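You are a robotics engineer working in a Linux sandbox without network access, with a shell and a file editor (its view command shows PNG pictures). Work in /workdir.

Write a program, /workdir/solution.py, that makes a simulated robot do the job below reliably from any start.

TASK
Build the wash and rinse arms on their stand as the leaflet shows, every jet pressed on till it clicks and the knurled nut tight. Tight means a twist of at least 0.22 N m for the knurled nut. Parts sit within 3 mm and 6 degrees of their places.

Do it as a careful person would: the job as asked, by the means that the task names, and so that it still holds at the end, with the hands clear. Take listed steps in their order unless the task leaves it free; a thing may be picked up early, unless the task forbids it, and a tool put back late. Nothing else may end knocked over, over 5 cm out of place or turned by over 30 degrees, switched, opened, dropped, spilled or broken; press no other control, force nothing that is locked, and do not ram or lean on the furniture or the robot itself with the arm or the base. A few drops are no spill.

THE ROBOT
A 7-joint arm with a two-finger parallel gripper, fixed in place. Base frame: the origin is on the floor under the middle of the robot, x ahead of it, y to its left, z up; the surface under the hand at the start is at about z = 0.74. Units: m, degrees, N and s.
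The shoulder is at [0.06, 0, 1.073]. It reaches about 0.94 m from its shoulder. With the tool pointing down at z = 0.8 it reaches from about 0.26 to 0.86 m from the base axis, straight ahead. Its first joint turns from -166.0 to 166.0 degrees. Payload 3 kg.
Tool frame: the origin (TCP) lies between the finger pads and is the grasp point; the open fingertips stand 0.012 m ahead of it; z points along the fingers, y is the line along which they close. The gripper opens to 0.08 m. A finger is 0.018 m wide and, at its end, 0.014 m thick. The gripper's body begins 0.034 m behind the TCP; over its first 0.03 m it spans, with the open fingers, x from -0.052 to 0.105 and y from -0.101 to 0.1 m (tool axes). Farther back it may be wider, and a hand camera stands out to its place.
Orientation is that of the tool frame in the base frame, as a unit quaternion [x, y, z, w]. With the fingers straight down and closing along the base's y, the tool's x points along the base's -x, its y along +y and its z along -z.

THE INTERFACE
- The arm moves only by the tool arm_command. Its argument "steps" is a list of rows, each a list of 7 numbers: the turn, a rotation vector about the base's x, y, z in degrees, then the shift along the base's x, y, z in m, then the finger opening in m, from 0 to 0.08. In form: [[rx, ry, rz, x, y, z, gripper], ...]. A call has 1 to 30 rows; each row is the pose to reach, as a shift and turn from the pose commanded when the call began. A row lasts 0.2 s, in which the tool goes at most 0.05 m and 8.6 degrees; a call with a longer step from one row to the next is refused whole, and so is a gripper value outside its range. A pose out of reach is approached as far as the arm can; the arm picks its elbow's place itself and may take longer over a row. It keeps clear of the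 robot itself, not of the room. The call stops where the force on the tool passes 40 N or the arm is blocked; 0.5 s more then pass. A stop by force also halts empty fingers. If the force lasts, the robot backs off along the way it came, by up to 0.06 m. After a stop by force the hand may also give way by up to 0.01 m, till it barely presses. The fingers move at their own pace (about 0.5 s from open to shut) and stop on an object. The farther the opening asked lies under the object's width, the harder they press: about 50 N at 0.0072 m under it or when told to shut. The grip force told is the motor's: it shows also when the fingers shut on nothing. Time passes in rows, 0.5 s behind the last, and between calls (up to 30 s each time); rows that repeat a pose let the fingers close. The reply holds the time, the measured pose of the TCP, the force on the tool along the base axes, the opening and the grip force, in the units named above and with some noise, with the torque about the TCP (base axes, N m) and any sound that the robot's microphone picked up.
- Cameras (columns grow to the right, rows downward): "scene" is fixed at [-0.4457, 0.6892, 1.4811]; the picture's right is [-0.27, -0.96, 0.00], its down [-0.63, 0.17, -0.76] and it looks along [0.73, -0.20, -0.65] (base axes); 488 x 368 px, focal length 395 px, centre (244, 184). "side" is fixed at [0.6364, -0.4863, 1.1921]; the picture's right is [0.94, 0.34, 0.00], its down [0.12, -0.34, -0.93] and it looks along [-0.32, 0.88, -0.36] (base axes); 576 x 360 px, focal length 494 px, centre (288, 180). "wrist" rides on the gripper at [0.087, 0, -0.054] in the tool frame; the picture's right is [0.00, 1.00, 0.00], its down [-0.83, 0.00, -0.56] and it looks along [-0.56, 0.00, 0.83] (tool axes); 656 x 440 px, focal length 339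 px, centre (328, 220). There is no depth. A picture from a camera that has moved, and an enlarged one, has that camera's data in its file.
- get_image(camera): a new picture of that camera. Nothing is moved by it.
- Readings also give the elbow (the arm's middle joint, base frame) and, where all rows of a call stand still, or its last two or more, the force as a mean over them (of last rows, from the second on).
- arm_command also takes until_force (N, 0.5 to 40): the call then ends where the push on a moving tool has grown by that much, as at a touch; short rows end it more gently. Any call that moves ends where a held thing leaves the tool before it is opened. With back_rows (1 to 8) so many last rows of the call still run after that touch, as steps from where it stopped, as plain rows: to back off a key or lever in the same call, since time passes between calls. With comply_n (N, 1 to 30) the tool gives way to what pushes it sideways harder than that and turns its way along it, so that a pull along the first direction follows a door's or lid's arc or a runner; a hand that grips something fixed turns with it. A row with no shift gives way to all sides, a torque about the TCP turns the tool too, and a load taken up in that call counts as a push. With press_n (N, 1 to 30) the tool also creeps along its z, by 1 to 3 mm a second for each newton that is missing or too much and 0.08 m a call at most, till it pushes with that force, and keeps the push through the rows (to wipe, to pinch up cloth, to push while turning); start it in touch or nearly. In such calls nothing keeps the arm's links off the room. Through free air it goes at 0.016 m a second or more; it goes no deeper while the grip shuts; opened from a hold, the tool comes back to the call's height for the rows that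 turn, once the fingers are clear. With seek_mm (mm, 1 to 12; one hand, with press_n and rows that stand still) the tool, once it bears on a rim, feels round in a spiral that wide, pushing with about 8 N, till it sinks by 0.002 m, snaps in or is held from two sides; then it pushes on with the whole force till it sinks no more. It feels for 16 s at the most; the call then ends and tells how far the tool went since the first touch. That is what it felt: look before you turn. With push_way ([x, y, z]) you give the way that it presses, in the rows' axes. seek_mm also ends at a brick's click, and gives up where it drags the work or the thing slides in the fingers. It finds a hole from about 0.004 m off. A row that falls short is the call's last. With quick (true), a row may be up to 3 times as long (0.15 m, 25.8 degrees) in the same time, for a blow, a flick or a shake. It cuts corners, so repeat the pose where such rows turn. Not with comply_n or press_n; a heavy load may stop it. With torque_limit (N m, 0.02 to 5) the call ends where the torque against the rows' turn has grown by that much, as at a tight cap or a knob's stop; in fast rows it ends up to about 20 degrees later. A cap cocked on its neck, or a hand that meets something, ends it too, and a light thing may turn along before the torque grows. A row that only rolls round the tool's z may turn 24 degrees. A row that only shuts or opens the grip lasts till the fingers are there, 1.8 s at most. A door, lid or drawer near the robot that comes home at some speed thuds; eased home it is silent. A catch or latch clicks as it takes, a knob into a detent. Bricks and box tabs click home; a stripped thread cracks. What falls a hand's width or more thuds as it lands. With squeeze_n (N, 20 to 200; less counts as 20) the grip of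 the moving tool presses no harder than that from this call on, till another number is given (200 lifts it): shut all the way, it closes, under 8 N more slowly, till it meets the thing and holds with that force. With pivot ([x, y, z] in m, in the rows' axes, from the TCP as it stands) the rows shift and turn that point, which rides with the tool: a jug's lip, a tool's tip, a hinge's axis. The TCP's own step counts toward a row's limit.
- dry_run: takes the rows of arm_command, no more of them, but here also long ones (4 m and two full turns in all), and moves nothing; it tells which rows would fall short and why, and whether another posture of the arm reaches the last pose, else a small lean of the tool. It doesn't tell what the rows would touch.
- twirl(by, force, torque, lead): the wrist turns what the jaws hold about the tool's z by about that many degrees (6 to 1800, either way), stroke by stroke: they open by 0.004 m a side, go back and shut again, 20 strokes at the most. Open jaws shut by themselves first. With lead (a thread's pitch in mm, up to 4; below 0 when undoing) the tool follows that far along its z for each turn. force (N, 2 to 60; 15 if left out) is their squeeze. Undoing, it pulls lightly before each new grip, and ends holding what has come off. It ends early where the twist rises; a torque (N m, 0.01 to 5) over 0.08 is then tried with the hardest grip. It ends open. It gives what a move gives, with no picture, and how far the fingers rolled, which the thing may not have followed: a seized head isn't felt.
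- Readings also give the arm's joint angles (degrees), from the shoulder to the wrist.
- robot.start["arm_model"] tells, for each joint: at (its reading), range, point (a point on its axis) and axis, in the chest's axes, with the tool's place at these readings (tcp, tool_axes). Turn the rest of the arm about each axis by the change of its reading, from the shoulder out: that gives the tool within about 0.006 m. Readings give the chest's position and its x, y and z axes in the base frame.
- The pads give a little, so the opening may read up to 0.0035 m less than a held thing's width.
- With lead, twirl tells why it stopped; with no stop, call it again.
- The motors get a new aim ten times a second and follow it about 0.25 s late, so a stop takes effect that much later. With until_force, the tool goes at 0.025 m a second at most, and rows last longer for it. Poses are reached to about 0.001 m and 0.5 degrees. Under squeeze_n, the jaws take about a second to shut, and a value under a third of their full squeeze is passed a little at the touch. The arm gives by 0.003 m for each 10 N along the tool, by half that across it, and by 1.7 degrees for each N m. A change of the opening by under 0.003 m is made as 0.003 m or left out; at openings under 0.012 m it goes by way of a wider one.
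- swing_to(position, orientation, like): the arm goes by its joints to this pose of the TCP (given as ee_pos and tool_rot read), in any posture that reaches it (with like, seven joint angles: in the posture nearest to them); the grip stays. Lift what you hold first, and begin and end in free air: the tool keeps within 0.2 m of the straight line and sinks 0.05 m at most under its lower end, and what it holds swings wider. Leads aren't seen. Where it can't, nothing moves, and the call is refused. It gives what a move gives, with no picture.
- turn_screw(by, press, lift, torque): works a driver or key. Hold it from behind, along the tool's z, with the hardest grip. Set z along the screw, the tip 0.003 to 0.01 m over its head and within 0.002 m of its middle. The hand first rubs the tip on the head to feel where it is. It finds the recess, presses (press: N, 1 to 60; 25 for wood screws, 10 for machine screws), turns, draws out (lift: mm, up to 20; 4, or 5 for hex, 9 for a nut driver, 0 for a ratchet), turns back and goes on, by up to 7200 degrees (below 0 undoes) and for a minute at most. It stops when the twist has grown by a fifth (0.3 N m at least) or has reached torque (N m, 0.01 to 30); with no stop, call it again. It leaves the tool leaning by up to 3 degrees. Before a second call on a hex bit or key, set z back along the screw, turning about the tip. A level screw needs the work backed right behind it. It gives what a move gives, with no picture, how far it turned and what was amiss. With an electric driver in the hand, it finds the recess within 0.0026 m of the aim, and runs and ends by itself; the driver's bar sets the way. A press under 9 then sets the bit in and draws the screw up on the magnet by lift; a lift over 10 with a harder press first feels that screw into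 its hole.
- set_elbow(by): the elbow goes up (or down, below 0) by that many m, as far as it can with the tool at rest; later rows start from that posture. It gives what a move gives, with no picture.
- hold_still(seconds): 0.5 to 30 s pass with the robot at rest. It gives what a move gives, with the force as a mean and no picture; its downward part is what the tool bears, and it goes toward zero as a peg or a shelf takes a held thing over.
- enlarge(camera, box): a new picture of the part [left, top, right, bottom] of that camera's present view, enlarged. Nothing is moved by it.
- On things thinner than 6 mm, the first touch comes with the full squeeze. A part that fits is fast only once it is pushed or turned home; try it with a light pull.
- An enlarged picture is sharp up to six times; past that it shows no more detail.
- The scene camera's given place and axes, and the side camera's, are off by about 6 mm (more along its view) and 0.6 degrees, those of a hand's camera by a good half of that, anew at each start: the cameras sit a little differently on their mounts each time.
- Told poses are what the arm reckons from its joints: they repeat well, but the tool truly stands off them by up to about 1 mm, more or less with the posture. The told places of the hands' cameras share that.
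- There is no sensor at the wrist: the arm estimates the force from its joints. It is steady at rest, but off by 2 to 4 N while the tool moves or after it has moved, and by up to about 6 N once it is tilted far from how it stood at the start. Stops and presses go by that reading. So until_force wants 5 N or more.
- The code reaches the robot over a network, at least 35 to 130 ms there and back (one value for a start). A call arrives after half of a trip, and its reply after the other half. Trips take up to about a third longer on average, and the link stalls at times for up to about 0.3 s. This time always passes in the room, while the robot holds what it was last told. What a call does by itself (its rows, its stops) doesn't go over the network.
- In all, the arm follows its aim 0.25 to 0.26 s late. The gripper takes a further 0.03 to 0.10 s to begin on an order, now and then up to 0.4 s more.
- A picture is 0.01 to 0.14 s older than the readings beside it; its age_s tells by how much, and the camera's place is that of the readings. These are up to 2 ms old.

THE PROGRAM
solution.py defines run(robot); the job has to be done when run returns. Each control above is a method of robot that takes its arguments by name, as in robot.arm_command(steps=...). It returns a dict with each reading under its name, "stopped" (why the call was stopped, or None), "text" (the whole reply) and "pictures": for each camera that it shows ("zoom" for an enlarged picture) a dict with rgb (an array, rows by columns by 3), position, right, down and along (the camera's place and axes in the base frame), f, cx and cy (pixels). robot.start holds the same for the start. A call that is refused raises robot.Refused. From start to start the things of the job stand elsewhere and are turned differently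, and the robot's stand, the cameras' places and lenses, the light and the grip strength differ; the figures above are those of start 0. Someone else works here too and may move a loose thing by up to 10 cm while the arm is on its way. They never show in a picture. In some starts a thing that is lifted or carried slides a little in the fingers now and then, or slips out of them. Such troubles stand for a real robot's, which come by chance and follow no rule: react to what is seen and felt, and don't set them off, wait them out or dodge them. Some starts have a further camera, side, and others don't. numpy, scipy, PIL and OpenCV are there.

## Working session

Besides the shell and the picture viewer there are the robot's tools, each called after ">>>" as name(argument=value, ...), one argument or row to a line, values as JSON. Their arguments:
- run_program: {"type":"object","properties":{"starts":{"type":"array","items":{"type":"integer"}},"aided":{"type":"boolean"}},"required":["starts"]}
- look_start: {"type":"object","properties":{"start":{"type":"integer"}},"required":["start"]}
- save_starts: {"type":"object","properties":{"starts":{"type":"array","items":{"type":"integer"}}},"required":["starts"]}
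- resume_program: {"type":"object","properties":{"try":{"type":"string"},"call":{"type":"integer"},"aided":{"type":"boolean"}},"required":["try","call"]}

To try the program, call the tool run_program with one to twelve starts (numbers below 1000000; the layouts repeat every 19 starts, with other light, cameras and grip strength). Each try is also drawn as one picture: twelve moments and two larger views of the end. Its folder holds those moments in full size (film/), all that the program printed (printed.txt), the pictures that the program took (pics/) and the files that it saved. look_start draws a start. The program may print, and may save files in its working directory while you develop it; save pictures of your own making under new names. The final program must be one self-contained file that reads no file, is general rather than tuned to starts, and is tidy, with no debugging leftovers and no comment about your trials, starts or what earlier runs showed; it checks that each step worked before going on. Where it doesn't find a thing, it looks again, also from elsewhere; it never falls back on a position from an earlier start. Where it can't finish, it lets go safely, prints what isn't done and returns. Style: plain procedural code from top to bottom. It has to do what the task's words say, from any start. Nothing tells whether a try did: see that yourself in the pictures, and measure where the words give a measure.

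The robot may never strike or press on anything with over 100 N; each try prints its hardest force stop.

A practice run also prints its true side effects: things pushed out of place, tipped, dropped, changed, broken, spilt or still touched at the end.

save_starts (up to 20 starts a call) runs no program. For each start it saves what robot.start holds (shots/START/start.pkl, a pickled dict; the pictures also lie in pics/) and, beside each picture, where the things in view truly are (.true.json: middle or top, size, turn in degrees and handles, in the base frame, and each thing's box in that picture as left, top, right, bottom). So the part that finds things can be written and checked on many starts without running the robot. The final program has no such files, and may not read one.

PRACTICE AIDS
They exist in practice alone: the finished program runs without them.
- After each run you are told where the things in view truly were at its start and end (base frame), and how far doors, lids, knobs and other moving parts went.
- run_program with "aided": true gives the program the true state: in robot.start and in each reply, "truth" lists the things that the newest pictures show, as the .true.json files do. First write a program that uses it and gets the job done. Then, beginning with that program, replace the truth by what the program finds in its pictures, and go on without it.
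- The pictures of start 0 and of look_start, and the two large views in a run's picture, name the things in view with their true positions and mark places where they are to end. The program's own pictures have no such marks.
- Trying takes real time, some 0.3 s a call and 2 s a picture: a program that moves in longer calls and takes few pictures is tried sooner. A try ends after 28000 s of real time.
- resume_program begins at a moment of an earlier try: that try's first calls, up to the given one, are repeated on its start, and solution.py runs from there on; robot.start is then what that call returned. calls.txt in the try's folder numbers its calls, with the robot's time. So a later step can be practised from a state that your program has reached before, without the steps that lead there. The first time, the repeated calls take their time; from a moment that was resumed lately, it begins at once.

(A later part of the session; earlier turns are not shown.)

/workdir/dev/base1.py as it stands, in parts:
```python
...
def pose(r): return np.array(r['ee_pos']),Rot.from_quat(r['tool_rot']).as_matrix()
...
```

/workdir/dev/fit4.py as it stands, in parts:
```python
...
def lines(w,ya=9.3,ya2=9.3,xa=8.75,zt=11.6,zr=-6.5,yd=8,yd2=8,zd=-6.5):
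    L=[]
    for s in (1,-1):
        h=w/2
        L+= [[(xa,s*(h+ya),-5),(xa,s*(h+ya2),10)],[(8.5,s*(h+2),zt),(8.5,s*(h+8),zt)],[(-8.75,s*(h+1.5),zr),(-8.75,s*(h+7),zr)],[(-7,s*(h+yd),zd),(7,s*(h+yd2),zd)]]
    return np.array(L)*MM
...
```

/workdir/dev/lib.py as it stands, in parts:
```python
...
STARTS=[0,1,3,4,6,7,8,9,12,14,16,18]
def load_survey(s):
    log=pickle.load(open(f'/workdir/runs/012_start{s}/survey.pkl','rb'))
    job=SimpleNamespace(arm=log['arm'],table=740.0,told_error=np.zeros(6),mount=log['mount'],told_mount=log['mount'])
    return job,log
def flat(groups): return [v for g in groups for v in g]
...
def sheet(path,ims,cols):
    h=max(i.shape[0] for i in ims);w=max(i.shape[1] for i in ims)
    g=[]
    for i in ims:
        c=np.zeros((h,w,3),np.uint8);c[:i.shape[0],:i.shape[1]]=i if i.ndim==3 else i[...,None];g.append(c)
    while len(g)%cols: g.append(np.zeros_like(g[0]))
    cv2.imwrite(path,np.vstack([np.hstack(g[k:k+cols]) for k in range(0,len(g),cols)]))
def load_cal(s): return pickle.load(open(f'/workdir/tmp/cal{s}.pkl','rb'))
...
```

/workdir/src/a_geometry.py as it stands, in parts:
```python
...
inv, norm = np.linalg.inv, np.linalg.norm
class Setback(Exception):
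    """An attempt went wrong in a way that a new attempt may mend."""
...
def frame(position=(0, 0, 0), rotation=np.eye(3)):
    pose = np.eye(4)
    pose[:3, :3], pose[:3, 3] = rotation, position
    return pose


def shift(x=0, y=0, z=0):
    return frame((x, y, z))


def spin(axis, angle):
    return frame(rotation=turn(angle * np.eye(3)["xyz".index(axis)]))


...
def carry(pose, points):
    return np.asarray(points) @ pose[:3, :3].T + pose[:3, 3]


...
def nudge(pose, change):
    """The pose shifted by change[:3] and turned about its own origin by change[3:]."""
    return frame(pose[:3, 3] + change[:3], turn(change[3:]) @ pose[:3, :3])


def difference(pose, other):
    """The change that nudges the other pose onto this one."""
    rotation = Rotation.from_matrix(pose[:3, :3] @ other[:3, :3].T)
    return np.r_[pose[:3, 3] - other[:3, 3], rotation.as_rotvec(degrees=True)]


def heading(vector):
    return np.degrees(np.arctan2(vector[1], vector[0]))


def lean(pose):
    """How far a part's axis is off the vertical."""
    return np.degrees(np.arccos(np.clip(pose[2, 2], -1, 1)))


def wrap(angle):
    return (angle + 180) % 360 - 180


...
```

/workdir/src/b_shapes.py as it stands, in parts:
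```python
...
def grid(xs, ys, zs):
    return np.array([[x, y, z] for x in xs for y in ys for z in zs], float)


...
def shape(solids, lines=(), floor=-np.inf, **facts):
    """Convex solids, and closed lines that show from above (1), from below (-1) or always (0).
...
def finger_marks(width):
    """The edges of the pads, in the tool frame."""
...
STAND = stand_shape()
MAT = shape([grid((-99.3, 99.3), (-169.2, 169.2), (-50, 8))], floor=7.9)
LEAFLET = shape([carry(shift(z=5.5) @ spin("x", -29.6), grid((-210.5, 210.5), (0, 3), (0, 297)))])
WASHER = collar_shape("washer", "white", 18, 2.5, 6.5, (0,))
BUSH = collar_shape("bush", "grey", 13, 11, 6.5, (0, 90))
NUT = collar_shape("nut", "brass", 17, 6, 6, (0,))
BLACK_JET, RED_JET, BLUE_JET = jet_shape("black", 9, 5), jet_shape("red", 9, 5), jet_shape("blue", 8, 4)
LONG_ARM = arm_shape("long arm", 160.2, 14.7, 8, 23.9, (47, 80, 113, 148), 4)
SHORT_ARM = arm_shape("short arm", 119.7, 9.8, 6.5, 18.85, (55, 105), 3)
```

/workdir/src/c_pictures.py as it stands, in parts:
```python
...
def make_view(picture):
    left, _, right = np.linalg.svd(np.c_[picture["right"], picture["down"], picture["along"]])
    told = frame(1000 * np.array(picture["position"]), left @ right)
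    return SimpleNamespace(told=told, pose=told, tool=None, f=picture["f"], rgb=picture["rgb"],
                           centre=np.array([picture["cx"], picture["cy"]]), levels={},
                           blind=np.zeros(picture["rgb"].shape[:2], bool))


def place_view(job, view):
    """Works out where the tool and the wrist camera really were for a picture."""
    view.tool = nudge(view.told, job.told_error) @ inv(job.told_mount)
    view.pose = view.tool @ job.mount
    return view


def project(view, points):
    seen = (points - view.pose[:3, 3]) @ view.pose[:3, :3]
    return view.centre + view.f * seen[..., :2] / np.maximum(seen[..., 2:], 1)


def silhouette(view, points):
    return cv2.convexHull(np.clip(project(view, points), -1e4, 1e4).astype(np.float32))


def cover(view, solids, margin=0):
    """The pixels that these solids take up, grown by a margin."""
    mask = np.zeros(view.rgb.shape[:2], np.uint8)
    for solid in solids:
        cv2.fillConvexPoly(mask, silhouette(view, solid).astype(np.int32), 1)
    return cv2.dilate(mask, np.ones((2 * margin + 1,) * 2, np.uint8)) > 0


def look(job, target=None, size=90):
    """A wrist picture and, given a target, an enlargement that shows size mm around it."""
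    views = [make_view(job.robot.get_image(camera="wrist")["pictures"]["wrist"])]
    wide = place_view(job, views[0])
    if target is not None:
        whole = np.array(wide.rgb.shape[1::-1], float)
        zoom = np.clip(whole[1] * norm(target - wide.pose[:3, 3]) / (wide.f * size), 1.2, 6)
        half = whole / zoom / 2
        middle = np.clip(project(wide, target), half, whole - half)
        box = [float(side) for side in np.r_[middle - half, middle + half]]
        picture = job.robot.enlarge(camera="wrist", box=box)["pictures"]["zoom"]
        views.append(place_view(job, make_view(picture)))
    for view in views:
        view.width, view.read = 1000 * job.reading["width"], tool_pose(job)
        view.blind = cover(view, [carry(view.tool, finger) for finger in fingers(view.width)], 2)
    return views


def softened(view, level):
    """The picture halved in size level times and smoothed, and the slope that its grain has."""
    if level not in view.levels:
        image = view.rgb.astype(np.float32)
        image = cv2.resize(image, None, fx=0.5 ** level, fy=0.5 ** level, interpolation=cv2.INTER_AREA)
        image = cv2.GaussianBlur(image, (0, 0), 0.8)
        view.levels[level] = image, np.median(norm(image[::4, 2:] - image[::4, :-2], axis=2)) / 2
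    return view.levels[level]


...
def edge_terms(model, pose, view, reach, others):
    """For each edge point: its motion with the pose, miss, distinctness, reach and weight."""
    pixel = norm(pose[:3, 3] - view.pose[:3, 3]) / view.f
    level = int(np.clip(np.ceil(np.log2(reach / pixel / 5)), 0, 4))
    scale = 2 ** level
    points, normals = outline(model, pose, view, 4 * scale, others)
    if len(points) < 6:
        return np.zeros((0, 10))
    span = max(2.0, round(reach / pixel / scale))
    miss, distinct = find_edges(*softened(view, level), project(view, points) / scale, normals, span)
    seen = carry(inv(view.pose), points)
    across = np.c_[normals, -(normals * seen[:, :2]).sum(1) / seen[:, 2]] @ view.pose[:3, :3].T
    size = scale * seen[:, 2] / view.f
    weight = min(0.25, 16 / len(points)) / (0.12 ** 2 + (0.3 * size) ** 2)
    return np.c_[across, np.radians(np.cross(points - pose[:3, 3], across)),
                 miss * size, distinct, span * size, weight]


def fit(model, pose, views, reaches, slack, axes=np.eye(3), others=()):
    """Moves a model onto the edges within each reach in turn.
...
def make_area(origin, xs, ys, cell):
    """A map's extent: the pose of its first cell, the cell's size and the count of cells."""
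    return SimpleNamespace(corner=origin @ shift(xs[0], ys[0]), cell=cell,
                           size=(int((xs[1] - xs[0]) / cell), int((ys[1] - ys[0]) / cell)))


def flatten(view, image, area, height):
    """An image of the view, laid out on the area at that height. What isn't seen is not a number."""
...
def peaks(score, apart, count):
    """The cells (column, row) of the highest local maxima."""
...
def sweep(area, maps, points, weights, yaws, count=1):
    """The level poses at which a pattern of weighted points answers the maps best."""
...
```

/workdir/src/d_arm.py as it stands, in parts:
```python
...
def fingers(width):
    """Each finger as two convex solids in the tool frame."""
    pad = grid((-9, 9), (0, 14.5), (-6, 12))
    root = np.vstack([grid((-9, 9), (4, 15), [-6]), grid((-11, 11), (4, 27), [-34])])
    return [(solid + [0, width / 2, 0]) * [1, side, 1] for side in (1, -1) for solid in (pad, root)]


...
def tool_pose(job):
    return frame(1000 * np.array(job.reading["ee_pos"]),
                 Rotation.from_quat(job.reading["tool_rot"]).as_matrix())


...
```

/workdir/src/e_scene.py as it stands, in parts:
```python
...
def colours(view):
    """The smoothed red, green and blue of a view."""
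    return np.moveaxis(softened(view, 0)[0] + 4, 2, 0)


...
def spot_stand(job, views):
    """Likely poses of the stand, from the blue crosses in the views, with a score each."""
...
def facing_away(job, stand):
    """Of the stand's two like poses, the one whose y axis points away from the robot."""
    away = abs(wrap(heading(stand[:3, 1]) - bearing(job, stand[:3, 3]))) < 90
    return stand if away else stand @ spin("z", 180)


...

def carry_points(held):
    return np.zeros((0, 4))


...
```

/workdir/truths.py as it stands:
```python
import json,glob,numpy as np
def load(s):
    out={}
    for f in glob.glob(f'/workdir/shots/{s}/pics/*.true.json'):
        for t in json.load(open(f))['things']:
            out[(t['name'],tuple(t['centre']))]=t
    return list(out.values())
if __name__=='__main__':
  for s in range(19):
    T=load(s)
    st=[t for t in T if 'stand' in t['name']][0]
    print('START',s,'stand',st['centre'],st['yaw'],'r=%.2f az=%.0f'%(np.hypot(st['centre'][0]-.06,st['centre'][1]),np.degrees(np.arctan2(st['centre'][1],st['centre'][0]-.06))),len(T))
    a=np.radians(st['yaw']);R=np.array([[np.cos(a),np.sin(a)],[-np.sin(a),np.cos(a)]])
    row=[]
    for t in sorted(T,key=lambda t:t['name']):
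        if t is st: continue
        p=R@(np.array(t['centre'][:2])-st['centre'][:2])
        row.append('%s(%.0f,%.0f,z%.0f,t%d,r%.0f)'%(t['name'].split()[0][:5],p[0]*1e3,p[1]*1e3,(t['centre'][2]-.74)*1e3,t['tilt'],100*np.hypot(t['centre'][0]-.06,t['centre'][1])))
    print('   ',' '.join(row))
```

View /workdir/tmp/a.png

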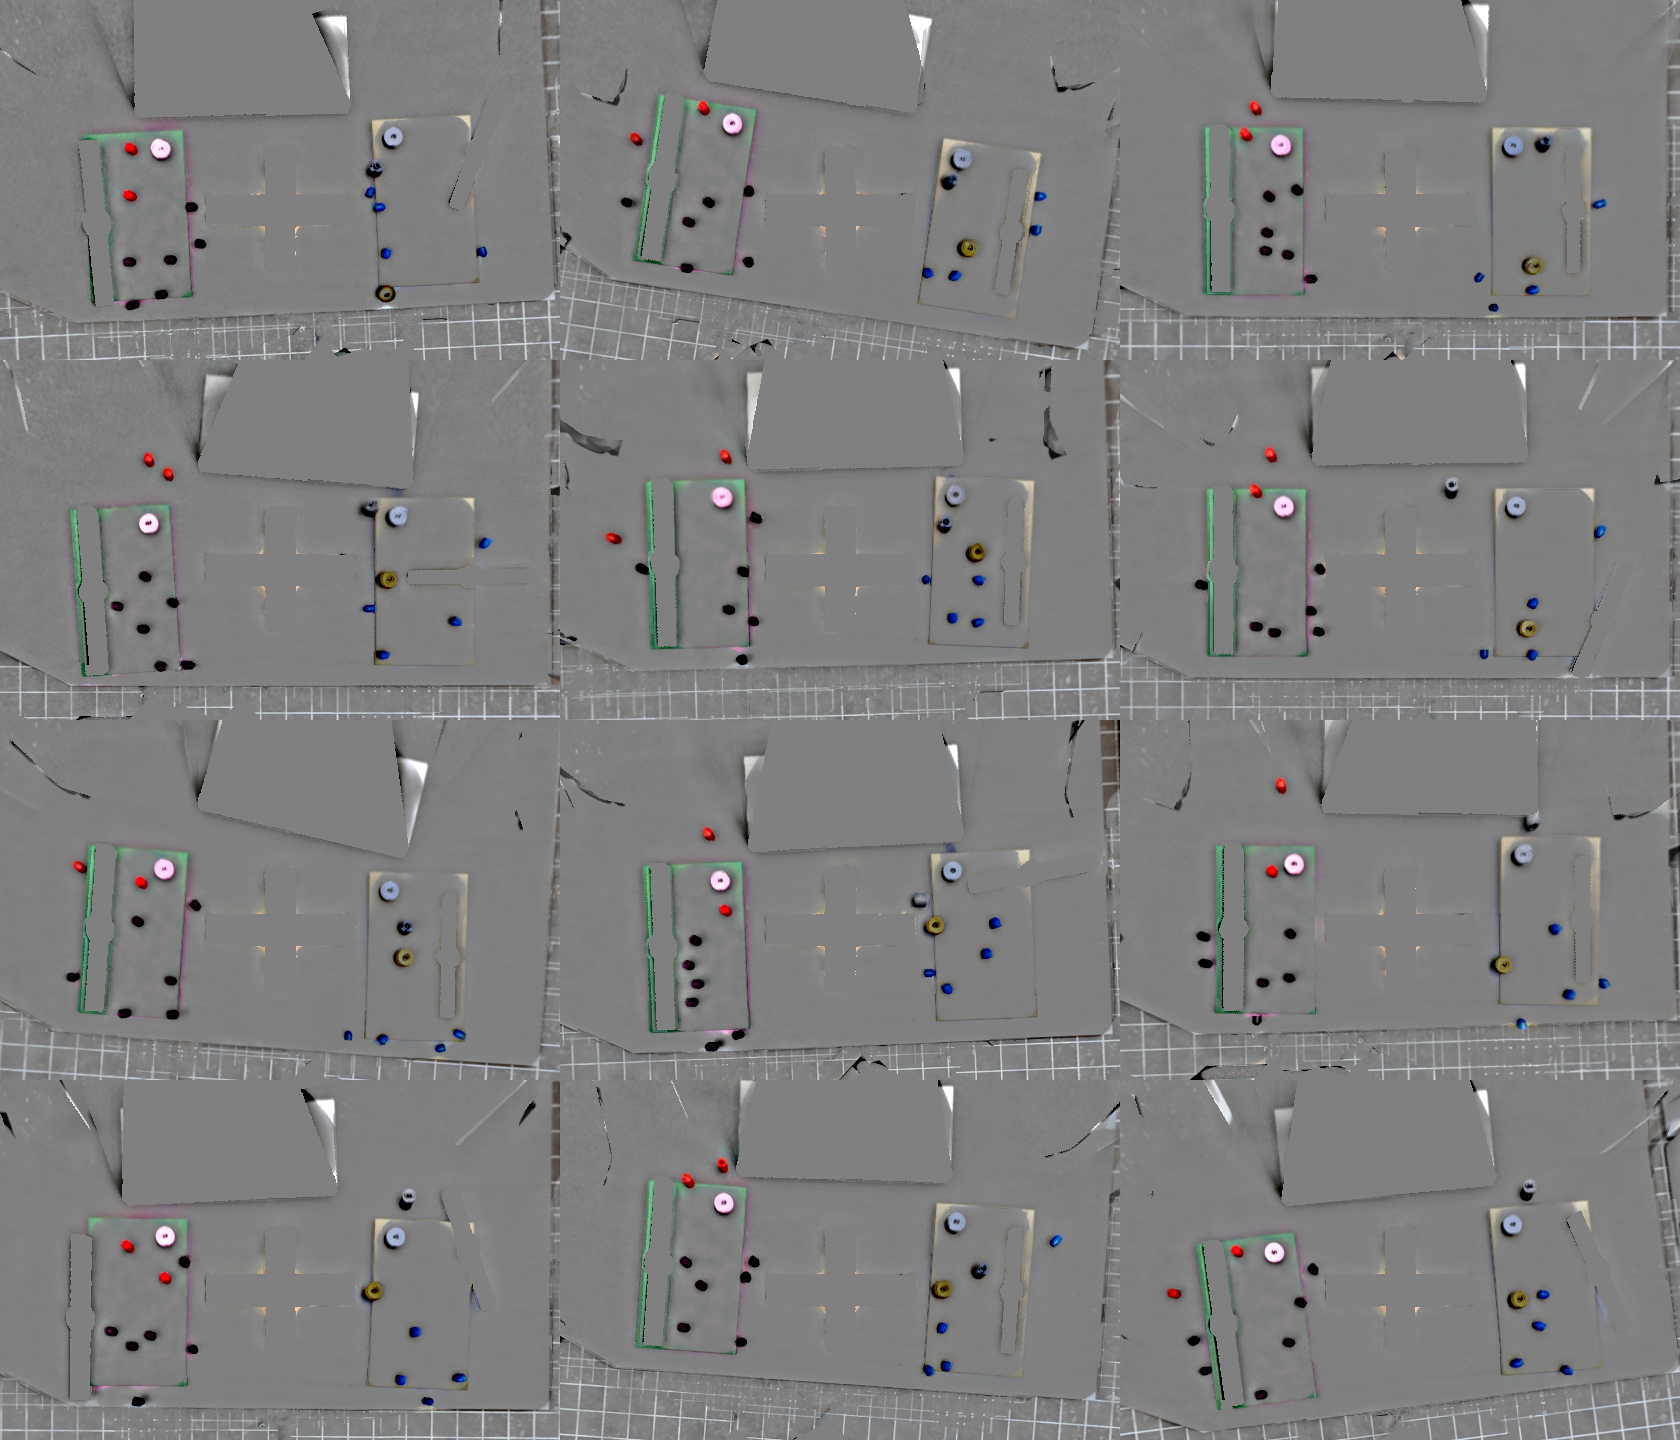

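```bash
cd /workdir/dev && cat > d3.py <<'EOF'
from d1 import *
job,log=load_cal(6)
ims=[]
for g in (log['survey'][0],log['finger'][0],log['finger'][1]):
    v=g[0]; im=v.rgb[:,:,::-1].copy()
    for f in fingers(v.width): cv2.polylines(im,[silhouette(v,carry(v.tool,f)).astype(np.int32)],True,(0,255,255),1)
    ims.append(im)
sheet('../tmp/a.png',ims,3)
EOF
python3 -W ignore d3.py
```

```text
(no output)
```

View /workdir/tmp/a.png

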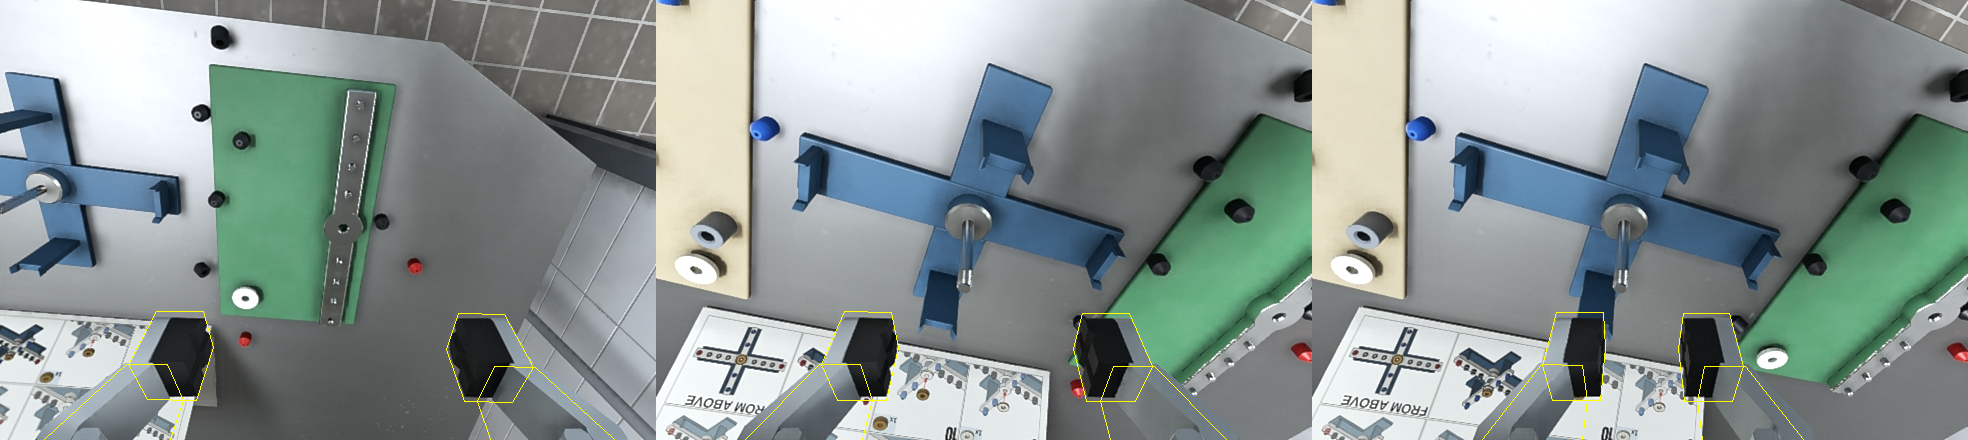

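```bash
cd /workdir && python3 - <<'EOF'
p='src/c_pictures.py'
s=open(p).read()
s=s.replace('''    view.pose = view.tool @ job.mount
    return view
''','''    view.pose = view.tool @ job.mount
    view.blind = cover(view, [carry(view.tool, finger) for finger in fingers(view.width)], 2)
    return view
''')
a=s.index('def look('); b=s.index('def softened')
s=s[:a]+'''def wrist_view(job, picture):
    view = make_view(picture)
    view.width, view.read = 1000 * job.reading["width"], tool_pose(job)
    return place_view(job, view)


def look(job, target=None, size=90):
    """A wrist picture and, given a target, an enlargement that shows size mm around it."""
    wide = wrist_view(job, job.robot.get_image(camera="wrist")["pictures"]["wrist"])
    if target is None:
        return [wide]
    whole = np.array(wide.rgb.shape[1::-1], float)
    zoom = np.clip(whole[1] * norm(target - wide.pose[:3, 3]) / (wide.f * size), 1.2, 6)
    half = whole / zoom / 2
    middle = np.clip(project(wide, target), half, whole - half)
    box = [float(side) for side in np.r_[middle - half, middle + half]]
    return [wide, wrist_view(job, job.robot.enlarge(camera="wrist", box=box)["pictures"]["zoom"])]


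'''+s[b:]
s+='''

def edge_maps(views, area, height):
    """The edges that the views agree on at that height, as the cosine and sine of twice their angle."""
    total = 0
    for view in views:
        dy, dx = np.gradient(flatten(view, np.log(softened(view, 0)[0] + 20), area, height), axis=(0, 1))
        strength = (dx * dx + dy * dy).sum(2) + 0.06 ** 2
        layers = [(dx * dx - dy * dy).sum(2), (2 * dx * dy).sum(2), strength]
        total = total + np.nan_to_num(layers / strength)
    return [cv2.GaussianBlur(layer / (total[2] + 0.3), (0, 0), 1) for layer in total[:2]]


def spot_rim(views, rim, area, yaws, count):
    """The level poses at which a closed, level line follows the edges best, with a score each."""
    ends = np.roll(rim, -1, axis=0)
    pieces = [np.linspace(start, end, int(norm(end - start) / 2) + 1, endpoint=False)
              for start, end in zip(rim, ends)]
    angles = np.repeat([heading(way) + 90 for way in ends - rim], [len(piece) for piece in pieces])

    def weights(yaw):
        doubled = np.radians(2 * (angles + yaw))
        return np.array([np.cos(doubled), np.sin(doubled)]) / len(angles)

    return sweep(area, edge_maps(views, area, rim[0, 2]), np.vstack(pieces)[:, :2], weights, yaws, count)


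def mosaic(views, images, area, height):
    """The median of the views' images on the area, and zero where fewer than two of them see it."""
    layers = np.sort([flatten(view, image, area, height) for view, image in zip(views, images)], axis=0)
    count = np.isfinite(layers).sum(0, keepdims=True)
    middle = [np.take_along_axis(layers, np.maximum(count - odd, 0) // 2, 0) for odd in (0, 1)]
    return np.where(count > 1, np.mean(middle, axis=0), 0)[0]
'''
open(p,'w').write(s)
p='src/a_geometry.py'
s=open(p).read()
s=s.replace('''def wrap(angle):''','''def level(pose):
    return frame(pose[:3, 3]) @ spin("z", heading(pose[:3, 0]))


def wrap(angle):''')
open(p,'w').write(s)
p='src/c_pictures.py'
s=open(p).read()
s=s.replace('''def softened(view, level):
    """The picture halved in size level times and smoothed, and the slope that its grain has."""
    if level not in view.levels:
        image = view.rgb.astype(np.float32)
        image = cv2.resize(image, None, fx=0.5 ** level, fy=0.5 ** level, interpolation=cv2.INTER_AREA)
        image = cv2.GaussianBlur(image, (0, 0), 0.8)
        view.levels[level] = image, np.median(norm(image[::4, 2:] - image[::4, :-2], axis=2)) / 2
    return view.levels[level]''','''def softened(view, scale=1):
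    """The picture shrunk by that scale and smoothed, and the slope that its grain has."""
    if scale not in view.levels:
        image = view.rgb.astype(np.float32)
        image = cv2.resize(image, None, fx=1 / scale, fy=1 / scale, interpolation=cv2.INTER_AREA)
        image = cv2.GaussianBlur(image, (0, 0), 0.8)
        view.levels[scale] = image, np.median(norm(image[::4, 2:] - image[::4, :-2], axis=2)) / 2
    return view.levels[scale]''')
s=s.replace('''    level = int(np.clip(np.ceil(np.log2(reach / pixel / 5)), 0, 4))
    scale = 2 ** level
''','''    scale = 2 ** int(np.clip(np.ceil(np.log2(reach / pixel / 5)), 0, 4))
''').replace("softened(view, level)","softened(view, scale)").replace("softened(view, 0)","softened(view)")
open(p,'w').write(s)
p='src/e_scene.py'
s=open(p).read()
s=s.replace("softened(view, 0)","softened(view)")
s=s.replace('''def carry_points(held):''','''def sighting(view, found, jitter):
    """A fit in the camera's frame, with weights that allow for the jitter of the tool's pose."""
    lever = np.eye(6)
    lever[:3, 3:] = np.radians(np.cross(np.eye(3), (found.pose - view.tool)[:3, 3])).T
    spread = inv(found.firmness) + lever @ np.diag(np.repeat(jitter, 3) ** 2) @ lever.T
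    return view.tool, inv(view.pose) @ found.pose, np.linalg.cholesky(inv(spread)).T


def calibrate(job, stand_looks, finger_looks):
    """Finds how the wrist camera really sits, and the stand's pose, from looks at stand and fingers."""
    views, told_mount = sum(stand_looks + finger_looks, []), job.told_mount

    def told_misses(x):
        tools = [nudge(view.told, x[:6]) @ inv(nudge(told_mount, x[6:])) for view in views]
        return np.concatenate([difference(tool, view.read) * [1, 1, 1, 5, 5, 5]
                               for tool, view in zip(tools, views)] + [0.02 * x])

    def mount_misses(x):
        mount, stand = nudge(job.told_mount, x[:6]), nudge(job.stand, np.r_[x[6:9], 0, 0, x[9]])
        misses = [weights @ difference(tool @ mount @ seen, stand) for tool, seen, weights in stands]
        misses += [difference(tool @ mount @ seen, tool)[:3] / 0.2 for tool, seen in pads]
        return np.concatenate(misses + [x[:6] / [5, 5, 5, 0.4, 0.4, 0.4]])

    x = least_squares(told_misses, np.zeros(12)).x
    job.told_error, job.told_mount = x[:6], nudge(told_mount, x[6:])
    for reaches in ((12, 8, 5, 3, 1.5, 1), (2, 1, 0.7), (1, 0.7, 0.5)):
        stands, pads = [], []
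        for view in views:
            place_view(job, view)
        for group in stand_looks:
            found = fit(STAND, job.stand, group, reaches, (10, 10, 10, 2, 2, 3))
            if found.score > 0.4:
                stands.append(sighting(group[0], found, (0.2, 0.04)))
        if len(stands) < 3:
            raise Setback("the stand isn't seen clearly")
        for group in finger_looks if reaches[0] < 3 else ():
            tool = group[0].tool
            found = fit(finger_marks(group[0].width), tool, group, reaches, (2, 2, 2) + (0.01,) * 3)
            pads.append((tool, inv(group[0].pose) @ found.pose))
        x = least_squares(mount_misses, np.zeros(10), loss="soft_l1").x
        job.mount, job.stand = nudge(job.told_mount, x[:6]), nudge(job.stand, np.r_[x[6:9], 0, 0, x[9]])
    job.table = job.stand[2, 3]


def carry_points(held):''')
open(p,'w').write(s)
EOF
cd dev && cat > d4.py <<'EOF'
from lib import *
for s in STARTS:
    job,log=load_survey(s); t=time.time()
    for k in ('first','survey','stand','finger'):
        for v in flat(log[k]): place_view(job,v)
    sc,S=spot_stand(job,log['first'][0])[0]
    job.stand=fit(STAND,facing_away(job,S),log['first'][0],(16,10,6,3,2),(15,15,10,.001,.001,5)).pose
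    calibrate(job,log['stand']+log['first'],log['finger'][:2])
    for k in ('first','survey','stand','finger'):
        for v in flat(log[k]): place_view(job,v)
    D=np.array([difference(fit(STAND,job.stand,g,(2,1,.6),(3,3,3,.001,.001,1)).pose,job.stand) for g in log['stand']])
    F=[difference(fit(finger_marks(g[0].width),g[0].tool,g,(2,1,.6),(2,2,2,.01,.01,.01)).pose,g[0].tool)[:3]@g[0].tool[:3,:3] for g in log['finger'][:2]]
    print(s,job.stand[:3,3],round(lean(job.stand),3),difference(job.mount,job.told_mount),np.sqrt((D**2).mean(0)),np.array(F).ravel(),round(time.time()-t,1))
    for k in ('first','survey','stand','finger'):
        for v in flat(log[k]): v.levels={}
    pickle.dump((job,log),open(f'../tmp/cal{s}.pkl','wb'))
EOF
python3 d4.py
```

```text
0 [333.01 475.93 738.94] 0.0 [ 0.27 -1.11  3.66 -0.22  0.04  0.05] [0.1  0.09 0.24 0.   0.   0.01] [0.06 0.03 0.01 0.06 0.03 0.  ] 1.0
1 [478.05 326.75 738.99] 0.0 [ 1.8  -2.44 -5.94 -0.16 -0.12 -0.26] [0.1  0.07 0.23 0.   0.   0.01] [-0.07  0.04  0.22  0.29  0.01 -0.18] 0.9
3 [412.55 404.04 738.76] 0.0 [ 1.09 -0.27  1.6   0.05 -0.42 -0.54] [0.2  0.28 0.17 0.   0.   0.02] [ 0.11  0.08 -0.02  0.05  0.06 -0.03] 0.9
4 [247.7  547.52 738.71] 0.0 [-1.01 -0.7  -0.07 -0.15 -0.16  0.09] [0.11 0.15 0.07 0.   0.   0.04] [ 0.17 -0.04  0.01  0.08 -0.12 -0.04] 0.9
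6 [603.79 151.8  738.72] 0.0 [ 7.76 -1.91 -8.95  0.01 -0.04 -0.32] [0.13 0.17 0.24 0.   0.   0.04] [ 0.24  0.12 -0.02  0.12  0.03  0.  ] 1.0
7 [ 516.03 -375.27  739.5 ] 0.0 [ 0.27 -1.15 -1.76  0.41 -0.21 -0.16] [0.18 0.1  0.23 0.   0.   0.01] [ 0.28  0.06 -0.17 -0.19  0.08  0.17] 0.9
8 [651.15 142.21 738.9 ] 0.0 [-0.9  -2.16  0.73  0.05 -0.11 -0.16] [0.13 0.12 0.14 0.   0.   0.01] [ 0.04  0.04  0.05  0.11  0.01 -0.09] 0.9
9 [353.27 420.6  739.18] 0.0 [ 6.36 -1.57 -1.78 -0.17 -0.36 -0.12] [0.09 0.12 0.14 0.   0.   0.03] [ 0.07 -0.   -0.01  0.01  0.    0.01] 0.9
12 [244.2  511.69 740.02] 0.0 [ 0.5   1.33 -2.25  0.05  0.02  0.48] [0.04 0.05 0.11 0.   0.   0.02] [ 0.11 -0.   -0.07 -0.07 -0.05  0.07] 1.0
14 [424.27 427.1  739.73] 0.0 [ 2.71  3.27 -0.9  -0.14 -0.12  0.06] [0.1  0.12 0.28 0.   0.   0.02] [ 0.06 -0.05  0.02  0.01 -0.01  0.01] 1.0
16 [468.78 380.36 739.14] 0.0 [ 0.12  0.89  0.71  0.58 -0.02 -0.37] [0.17 0.09 0.12 0.   0.   0.02] [ 0.1   0.09  0.06  0.25  0.07 -0.08] 1.0
18 [499.51 347.34 739.39] 0.0 [-2.98  2.23  2.32  0.16  0.14  0.08] [0.08 0.08 0.05 0.   0.   0.01] [ 0.13  0.01 -0.    0.06 -0.01 -0.01] 1.0
```

```bash
cd /workdir/dev && cat > d5.py <<'EOF'
from lib import *
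def hide(views,model,pose,margin):
    for v in views: v.blind=v.blind|cover(v,[carry(pose,np.maximum(q,[-999,-999,-12])) for q in model.solids],margin)
def furniture(job,V):
    S=job.stand; area=make_area(S,(-600,600),(-340,400),2.5)
    P=spot_rim(V,grid((-210,210),[0],[5.5]),make_area(S,(-500,500),(100,400),2.5),np.arange(-40,40,1),1)[0][1]
    job.leaflet=fit(LEAFLET,P,V,(20,12,6,4,2.5,1.5),(20,5,.01,.001,.001,2),P[:3,:3]).pose
    hide(V,LEAFLET,job.leaflet,1); hide(V,STAND,S,2)
    job.mats=[fit(MAT,P,V,(6,4,2.5,1.5),(5,5,.01,.001,.001,2)).pose for sc,P in spot_rim(V,np.array([(-99,-169,8),(99,-169,8),(99,169,8),(-99,169,8)]),area,np.arange(0,180,2),2)]
    job.arms=[]
    for m in (LONG_ARM,SHORT_ARM):
        F=[fit(m,P@shift(z=8+m.half),V,(6,4,2.5,1.5),(8,5,4,3,4,2),P[:3,:3]) for sc,P in spot_rim(V,m.lines[0][0]+[0,0,8+m.half],area,np.arange(0,180,2),4)]
        f=max(F,key=lambda f:f.score); job.arms.append(f.pose); hide(V,m,f.pose,1)
rows=[]
for s in STARTS:
    job,log=load_cal(s); V=flat(log['first']+log['survey']); S=job.stand; t=time.time()
    furniture(job,V)
    area=make_area(S,(-580,580),(-320,400),2)
    L=[np.log(softened(v)[0]+15) for v in V]
    col=mosaic(V,L,area,12)
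    fg=mosaic(V,[l-np.log(cv2.medianBlur(v.rgb,41)+15.) for l,v in zip(L,V)],area,12)
    seen=col[...,0]>0
    grey=np.median(col[seen]-col[seen].mean(1,keepdims=True),0)+np.median(col[seen].mean(1))
    mag=norm(fg,axis=2); sm=cv2.GaussianBlur(mag,(0,0),2.5)
    T=truths.load(s)
    for c,r in peaks(sm,13,45):
        p=carry(area.corner,(2*c,2*r,12))
        w=mag[max(r-4,0):r+5,max(c-4,0):c+5]; cc=col[max(r-4,0):r+5,max(c-4,0):c+5]-grey
        k=np.median(cc[w>=np.median(w)],0)
        d=[norm(1000*np.array(t_['centre'][:2])-p[:2]) for t_ in T]; i=np.argmin(d)
        name=T[i]['name'] if d[i]<18 and 'arm' not in T[i]['name'] else '-'
        rows.append((name,s,sm[r,c],k.mean(),k[0]-k[1],k[2]-k[1],2*c-580,2*r-320,d[i]))
    for v in V: v.levels={}
    pickle.dump((job,V),open(f'../tmp/fur{s}.pkl','wb'))
for n in sorted({r[0] for r in rows}):
    A=np.array([r[1:] for r in rows if r[0]==n],float); print(n,len(A),'min',A.min(0)[1:],'max',A.max(0)[1:])
import itertools
im=np.full((800,1600,3),255,np.uint8)
cols={'-':(160,160,160),'black':(0,0,0),'red':(0,0,255),'blue':(255,0,0),'space':(0,160,0),'thrus':(255,0,255)}
for r in rows:
    c=[v for k,v in cols.items() if r[0].startswith(k)]; c=c[0] if c else (0,200,255)
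    cv2.circle(im,(int(400+r[4]*250),int(400-r[5]*250)),int(2+r[2]*4),c,1)
    if abs(r[4])<.25 and abs(r[5])<.25: cv2.circle(im,(int(850+r[2]*350),int(300-r[3]*250)),4,c,-1)
cv2.imwrite('../tmp/a.png',im)
EOF
python3 -W ignore d5.py
```

```text
- 380 min [   0.2    -1.2    -0.48   -0.67 -558.   -292.     19.09] max [  1.39   0.67   0.23   0.59 578.   376.   412.54]
black wash jet 72 min [   0.95   -1.85   -0.31   -0.18 -426.   -234.      0.67] max [   2.45   -0.81   -0.01    0.06 -160.    100.      9.73]
blue rinse jet 24 min [   0.74   -0.5    -0.48    0.31  134.   -218.      1.02] max [  1.38  -0.08  -0.27   0.61 424.    94.     9.42]
red drive jet 24 min [   1.12   -1.15    0.73   -0.27 -448.    -10.      0.52] max [   1.46   -0.79    1.13   -0.01 -222.    280.     13.25]
spacer bush 12 min [  0.8   -0.92  -0.03  -0.09 100.    -4.     5.38] max [  1.44  -0.39   0.05   0.07 280.   206.    13.87]
thrust washer 28 min [   0.38   -0.47   -0.04   -0.19 -270.     64.      3.14] max [  1.27   0.71   0.09   0.08 228.   184.    17.87]
```

View /workdir/tmp/a.png

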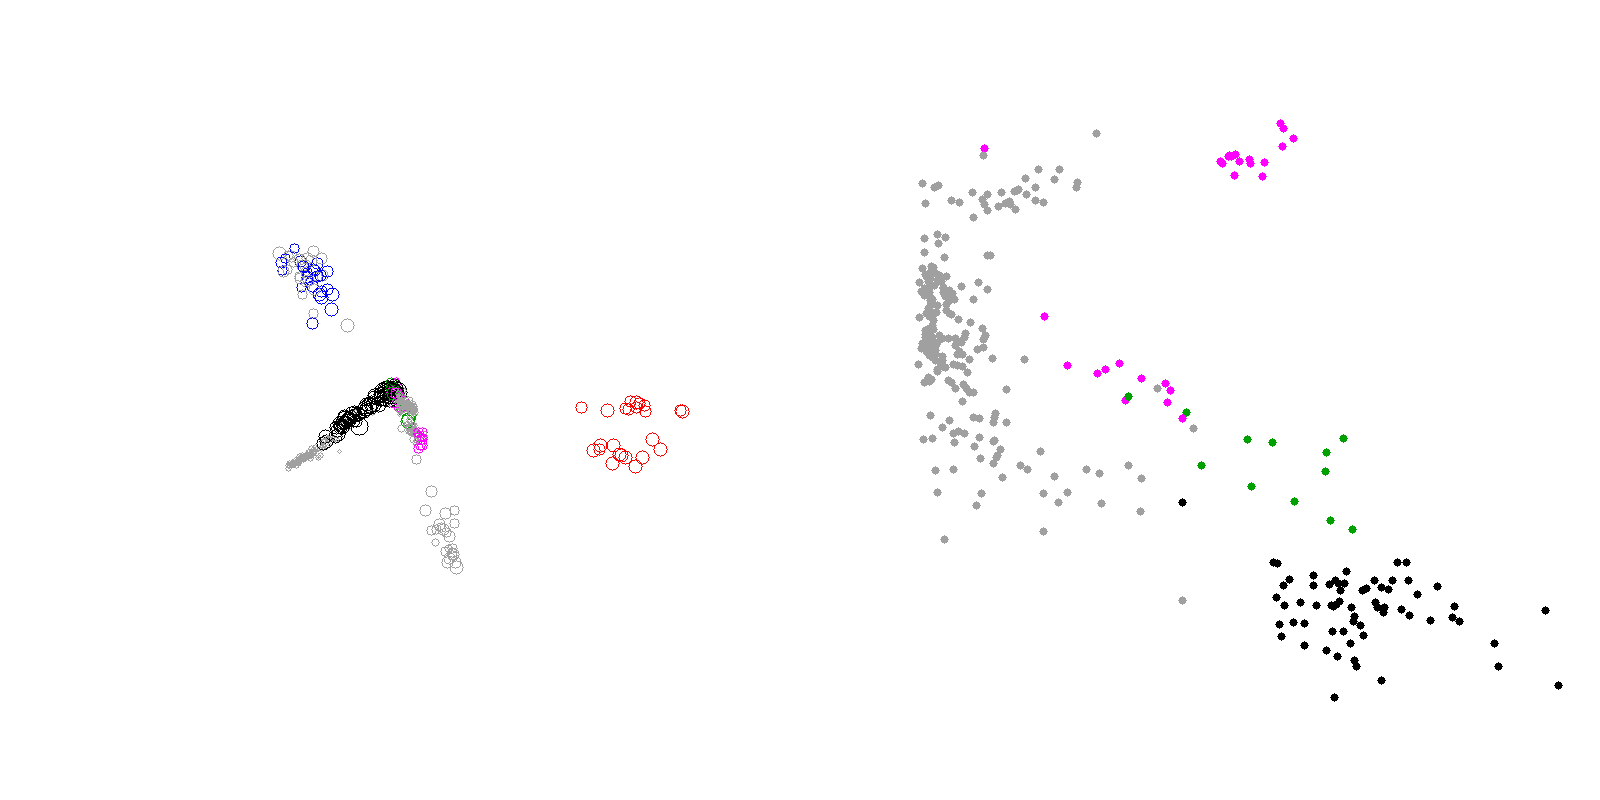

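```bash
cd /workdir/dev && cat > d6.py <<'EOF'
from lib import *
TINT={'red':((-.9,1.0,-.05),(.6,.35,.3)),'blue':((-.35,-.45,.55),(.6,.25,.2)),'brass':((-.1,.2,-.75),(.7,.18,.28)),
 'black':((-1.5,0,0),(.45,.2,.2)),'white':((.7,0,-.03),(.25,.12,.12)),'grey':((-.4,0,.03),(.5,.12,.12))}
for s in STARTS:
    job,V=pickle.load(open(f'../tmp/fur{s}.pkl','rb')); S=job.stand; t=time.time()
    area=make_area(S,(-580,580),(-320,400),2)
    L=[np.log(softened(v)[0]+15) for v in V]
    col=mosaic(V,L,area,14)
    fg=mosaic(V,[l-np.log(cv2.medianBlur(v.rgb,41)+15.) for l,v in zip(L,V)],area,14)
    tone=col@np.array([[1/3,1,0],[1/3,-1,-1],[1/3,0,1]])
    tone-=np.median(tone[col[...,0]>0],0)
    odd=np.minimum(norm(fg,axis=2)/.4,1).astype(np.float32)
    T=truths.load(s); out=[]
    for m,n in ((RED_JET,2),(BLUE_JET,4),(NUT,1),(BLACK_JET,6),(WASHER,2),(BUSH,1)):
        mu,sd=TINT[m.colour]
        like=odd*np.exp(-.5*(((tone-mu)/sd)**2).sum(2))
        r=int(m.radius/2+.5); disc=cv2.getStructuringElement(cv2.MORPH_ELLIPSE,(2*r+1,)*2).astype(np.float32); disc/=disc.sum()
        sc=cv2.filter2D(like,-1,disc); P=peaks(sc,4*r-1,n+1)
        err=[]
        for c,r_ in P[:n]:
            p=carry(area.corner,(2*c,2*r_,12)); d=[norm(1000*np.array(t_['centre'][:2])-p[:2]) for t_ in T if m.name.split()[0] in t_['name']]
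            if d: err.append(min(d))
            cv2.circle(odd,(int(c),int(r_)),r+3,0,-1)
        err=sorted(err)[:2] if m is BLUE_JET else err
        out.append('%s %.2f/%.2f e%.0f'%(m.colour,sc[P[n-1][::-1]],sc[P[n][::-1]],max(err+[0])))
    print(s,' | '.join(out),round(time.time()-t,1))
EOF
python3 -W ignore d6.py
```

```text
0 red 0.57/0.01 e1 | blue 0.69/0.01 e2 | brass 0.48/0.04 e0 | black 0.38/0.11 e6 | white 0.81/0.25 e6 | grey 0.70/0.56 e7 0.4
1 red 0.59/0.01 e5 | blue 0.72/0.01 e5 | brass 0.56/0.04 e0 | black 0.29/0.12 e3 | white 0.47/0.24 e6 | grey 0.72/0.46 e2 0.4
3 red 0.57/0.02 e7 | blue 0.58/0.01 e2 | brass 0.54/0.03 e0 | black 0.29/0.09 e2 | white 0.45/0.30 e6 | grey 0.63/0.44 e3 0.4
4 red 0.66/0.02 e7 | blue 0.69/0.01 e5 | brass 0.67/0.04 e0 | black 0.36/0.35 e806 | white 0.59/0.12 e8 | grey 0.73/0.68 e13 0.4
6 red 0.60/0.02 e7 | blue 0.64/0.01 e4 | brass 0.70/0.03 e0 | black 0.44/0.11 e6 | white 0.49/0.22 e6 | grey 0.61/0.58 e435 0.4
7 red 0.60/0.02 e8 | blue 0.63/0.01 e1 | brass 0.47/0.04 e0 | black 0.34/0.21 e6 | white 0.67/0.11 e7 | grey 0.72/0.56 e9 0.3
8 red 0.59/0.01 e8 | blue 0.56/0.01 e2 | brass 0.44/0.03 e0 | black 0.31/0.14 e8 | white 0.50/0.17 e5 | grey 0.56/0.50 e1 0.3
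9 red 0.66/0.02 e7 | blue 0.76/0.01 e2 | brass 0.53/0.04 e0 | black 0.39/0.19 e6 | white 0.59/0.24 e6 | grey 0.59/0.55 e8 0.4
12 red 0.58/0.02 e9 | blue 0.63/0.01 e1 | brass 0.48/0.04 e0 | black 0.33/0.16 e806 | white 0.60/0.17 e8 | grey 0.81/0.75 e14 0.3
14 red 0.62/0.01 e3 | blue 0.68/0.01 e2 | brass 0.65/0.04 e0 | black 0.41/0.19 e3 | white 0.76/0.11 e6 | grey 0.72/0.46 e10 0.4
16 red 0.62/0.02 e4 | blue 0.64/0.01 e6 | brass 0.63/0.04 e0 | black 0.38/0.15 e3 | white 0.55/0.21 e6 | grey 0.58/0.56 e2 0.3
18 red 0.67/0.02 e4 | blue 0.73/0.01 e2 | brass 0.66/0.04 e0 | black 0.37/0.32 e5 | white 0.67/0.25 e6 | grey 0.70/0.63 e12 0.3
```

```bash
cd /workdir/dev && cat > d6.py <<'EOF'
from lib import *
TINT={'red':((-.9,1.0,-.05),(.6,.35,.3)),'blue':((-.35,-.45,.55),(.6,.25,.2)),'brass':((-.1,.2,-.75),(.7,.18,.28)),
 'black':((-1.4,-.05,0),(.45,.25,.2)),'white':((.7,0,-.03),(.25,.12,.12)),'grey':((-.45,0,.03),(.55,.12,.12))}
for s in STARTS:
    job,V=pickle.load(open(f'../tmp/fur{s}.pkl','rb')); S=job.stand; t=time.time()
    area=make_area(S,(-580,580),(-320,400),2)
    L=[np.log(softened(v)[0]+15) for v in V]
    col=mosaic(V,L,area,14)
    fg=mosaic(V,[l-np.log(cv2.medianBlur(v.rgb,41)+15.) for l,v in zip(L,V)],area,14)
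    tone=col@np.array([[1/3,1,0],[1/3,-1,-1],[1/3,0,1]])
    tone-=np.median(tone[col[...,0]>0],0)
    odd=np.minimum(norm(fg,axis=2)/.8,1).astype(np.float32)
    E=edge_maps(V,area,14)
    T=truths.load(s); out=[]
    for m,n in ((RED_JET,2),(BLUE_JET,4),(NUT,1),(BLACK_JET,6),(WASHER,2),(BUSH,1)):
        mu,sd=TINT[m.colour]
        like=odd*np.exp(-.5*(((tone-mu)/sd)**2).sum(2))
        r=int(m.radius/2+.5); k=np.arange(-2*r,2*r+1); Z=k+1j*k[:,None]; R=abs(Z)*2/m.radius
        disc=(R<1)/np.sum(R<1); rim=((R>.8)&(R<1.5))*np.exp(2j*np.angle(Z)); rim/=abs(rim).sum()
        rnd=cv2.filter2D(E[0],-1,rim.real)+cv2.filter2D(E[1],-1,rim.imag)
        sc=cv2.filter2D(like,-1,disc)*np.maximum(rnd,0); P=peaks(sc,4*r-1,n+1)
        err=[]
        for c,r_ in P[:n]:
            p=carry(area.corner,(2*c,2*r_,12)); d=[norm(1000*np.array(t_['centre'][:2])-p[:2]) for t_ in T if m.name.split()[0] in t_['name']]
            if d: err.append(min(d))
            cv2.circle(odd,(int(c),int(r_)),r+3,0,-1)
        err=sorted(err)[:2] if m is BLUE_JET else err
        out.append('%s %.3f/%.3f e%.0f'%(m.colour,sc[P[n-1][::-1]],sc[P[n][::-1]],max(err+[0])))
    print(s,' | '.join(out),round(time.time()-t,1))
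EOF
python3 -W ignore d6.py
```

```text
0 red 0.292/0.005 e2 | blue 0.274/0.003 e2 | brass 0.204/0.009 e0 | black 0.253/0.044 e2 | white 0.229/0.041 e5 | grey 0.184/0.027 e4 0.6
1 red 0.273/0.006 e2 | blue 0.282/0.003 e3 | brass 0.218/0.008 e0 | black 0.235/0.037 e3 | white 0.093/0.017 e5 | grey 0.300/0.032 e3 0.5
3 red 0.238/0.006 e3 | blue 0.242/0.003 e1 | brass 0.197/0.010 e0 | black 0.228/0.042 e1 | white 0.095/0.028 e5 | grey 0.234/0.022 e2 0.5
4 red 0.331/0.004 e6 | blue 0.242/0.003 e5 | brass 0.269/0.008 e0 | black 0.115/0.065 e3 | white 0.168/0.008 e5 | grey 0.142/0.101 e367 0.5
6 red 0.270/0.005 e5 | blue 0.313/0.003 e4 | brass 0.363/0.007 e0 | black 0.228/0.032 e5 | white 0.100/0.016 e4 | grey 0.222/0.040 e2 0.5
7 red 0.251/0.005 e2 | blue 0.280/0.003 e2 | brass 0.179/0.008 e0 | black 0.235/0.064 e4 | white 0.175/0.010 e7 | grey 0.146/0.040 e7 0.5
8 red 0.251/0.005 e3 | blue 0.241/0.003 e1 | brass 0.187/0.009 e0 | black 0.234/0.014 e4 | white 0.123/0.010 e5 | grey 0.229/0.021 e1 0.5
9 red 0.277/0.004 e4 | blue 0.273/0.002 e4 | brass 0.179/0.010 e0 | black 0.197/0.022 e3 | white 0.152/0.015 e4 | grey 0.152/0.057 e5 0.5
12 red 0.247/0.006 e3 | blue 0.156/0.004 e1 | brass 0.145/0.008 e0 | black 0.133/0.078 e806 | white 0.123/0.013 e5 | grey 0.126/0.124 e672 0.5
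14 red 0.323/0.004 e5 | blue 0.265/0.003 e2 | brass 0.239/0.010 e0 | black 0.211/0.073 e3 | white 0.228/0.009 e6 | grey 0.126/0.025 e10 0.5
16 red 0.204/0.005 e7 | blue 0.208/0.003 e3 | brass 0.283/0.010 e0 | black 0.223/0.033 e3 | white 0.128/0.014 e5 | grey 0.224/0.044 e2 0.5
18 red 0.356/0.007 e2 | blue 0.272/0.003 e3 | brass 0.272/0.008 e0 | black 0.220/0.088 e4 | white 0.187/0.020 e5 | grey 0.156/0.133 e323 0.5
```

```bash
cd /workdir/dev && sed -e 's/^for s in STARTS:/ims=[]\nfor s in (4,12,18):/' -e 's/^        err=\[\]/        err=[]\n        if m is BLACK_JET: im=np.clip(np.exp(col)-15,0,255).astype(np.uint8)[...,::-1].copy()\n        if m in (BLACK_JET,BUSH):\n            for c,r_ in P: cv2.circle(im,(int(c),int(r_)),12,(0,255,255) if m is BUSH else (0,0,255),1)\n        if m is BUSH: ims+=[im[::-1],np.clip(128+fg*200,0,255).astype(np.uint8)[::-1,:,::-1],np.clip(sc*1500,0,255).astype(np.uint8)[::-1]]/' d6.py > d7.py; echo "sheet('../tmp/a.png',ims,3)" >> d7.py; python3 -W ignore d7.py
```

```text
Traceback (most recent call last):
  File "/workdir/dev/d7.py", line 25, in <module>
    if m in (BLACK_JET,BUSH):
       ^^^^^^^^^^^^^^^^^^^^^
ValueError: The truth value of an array with more than one element is ambiguous. Use a.any() or a.all()
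```

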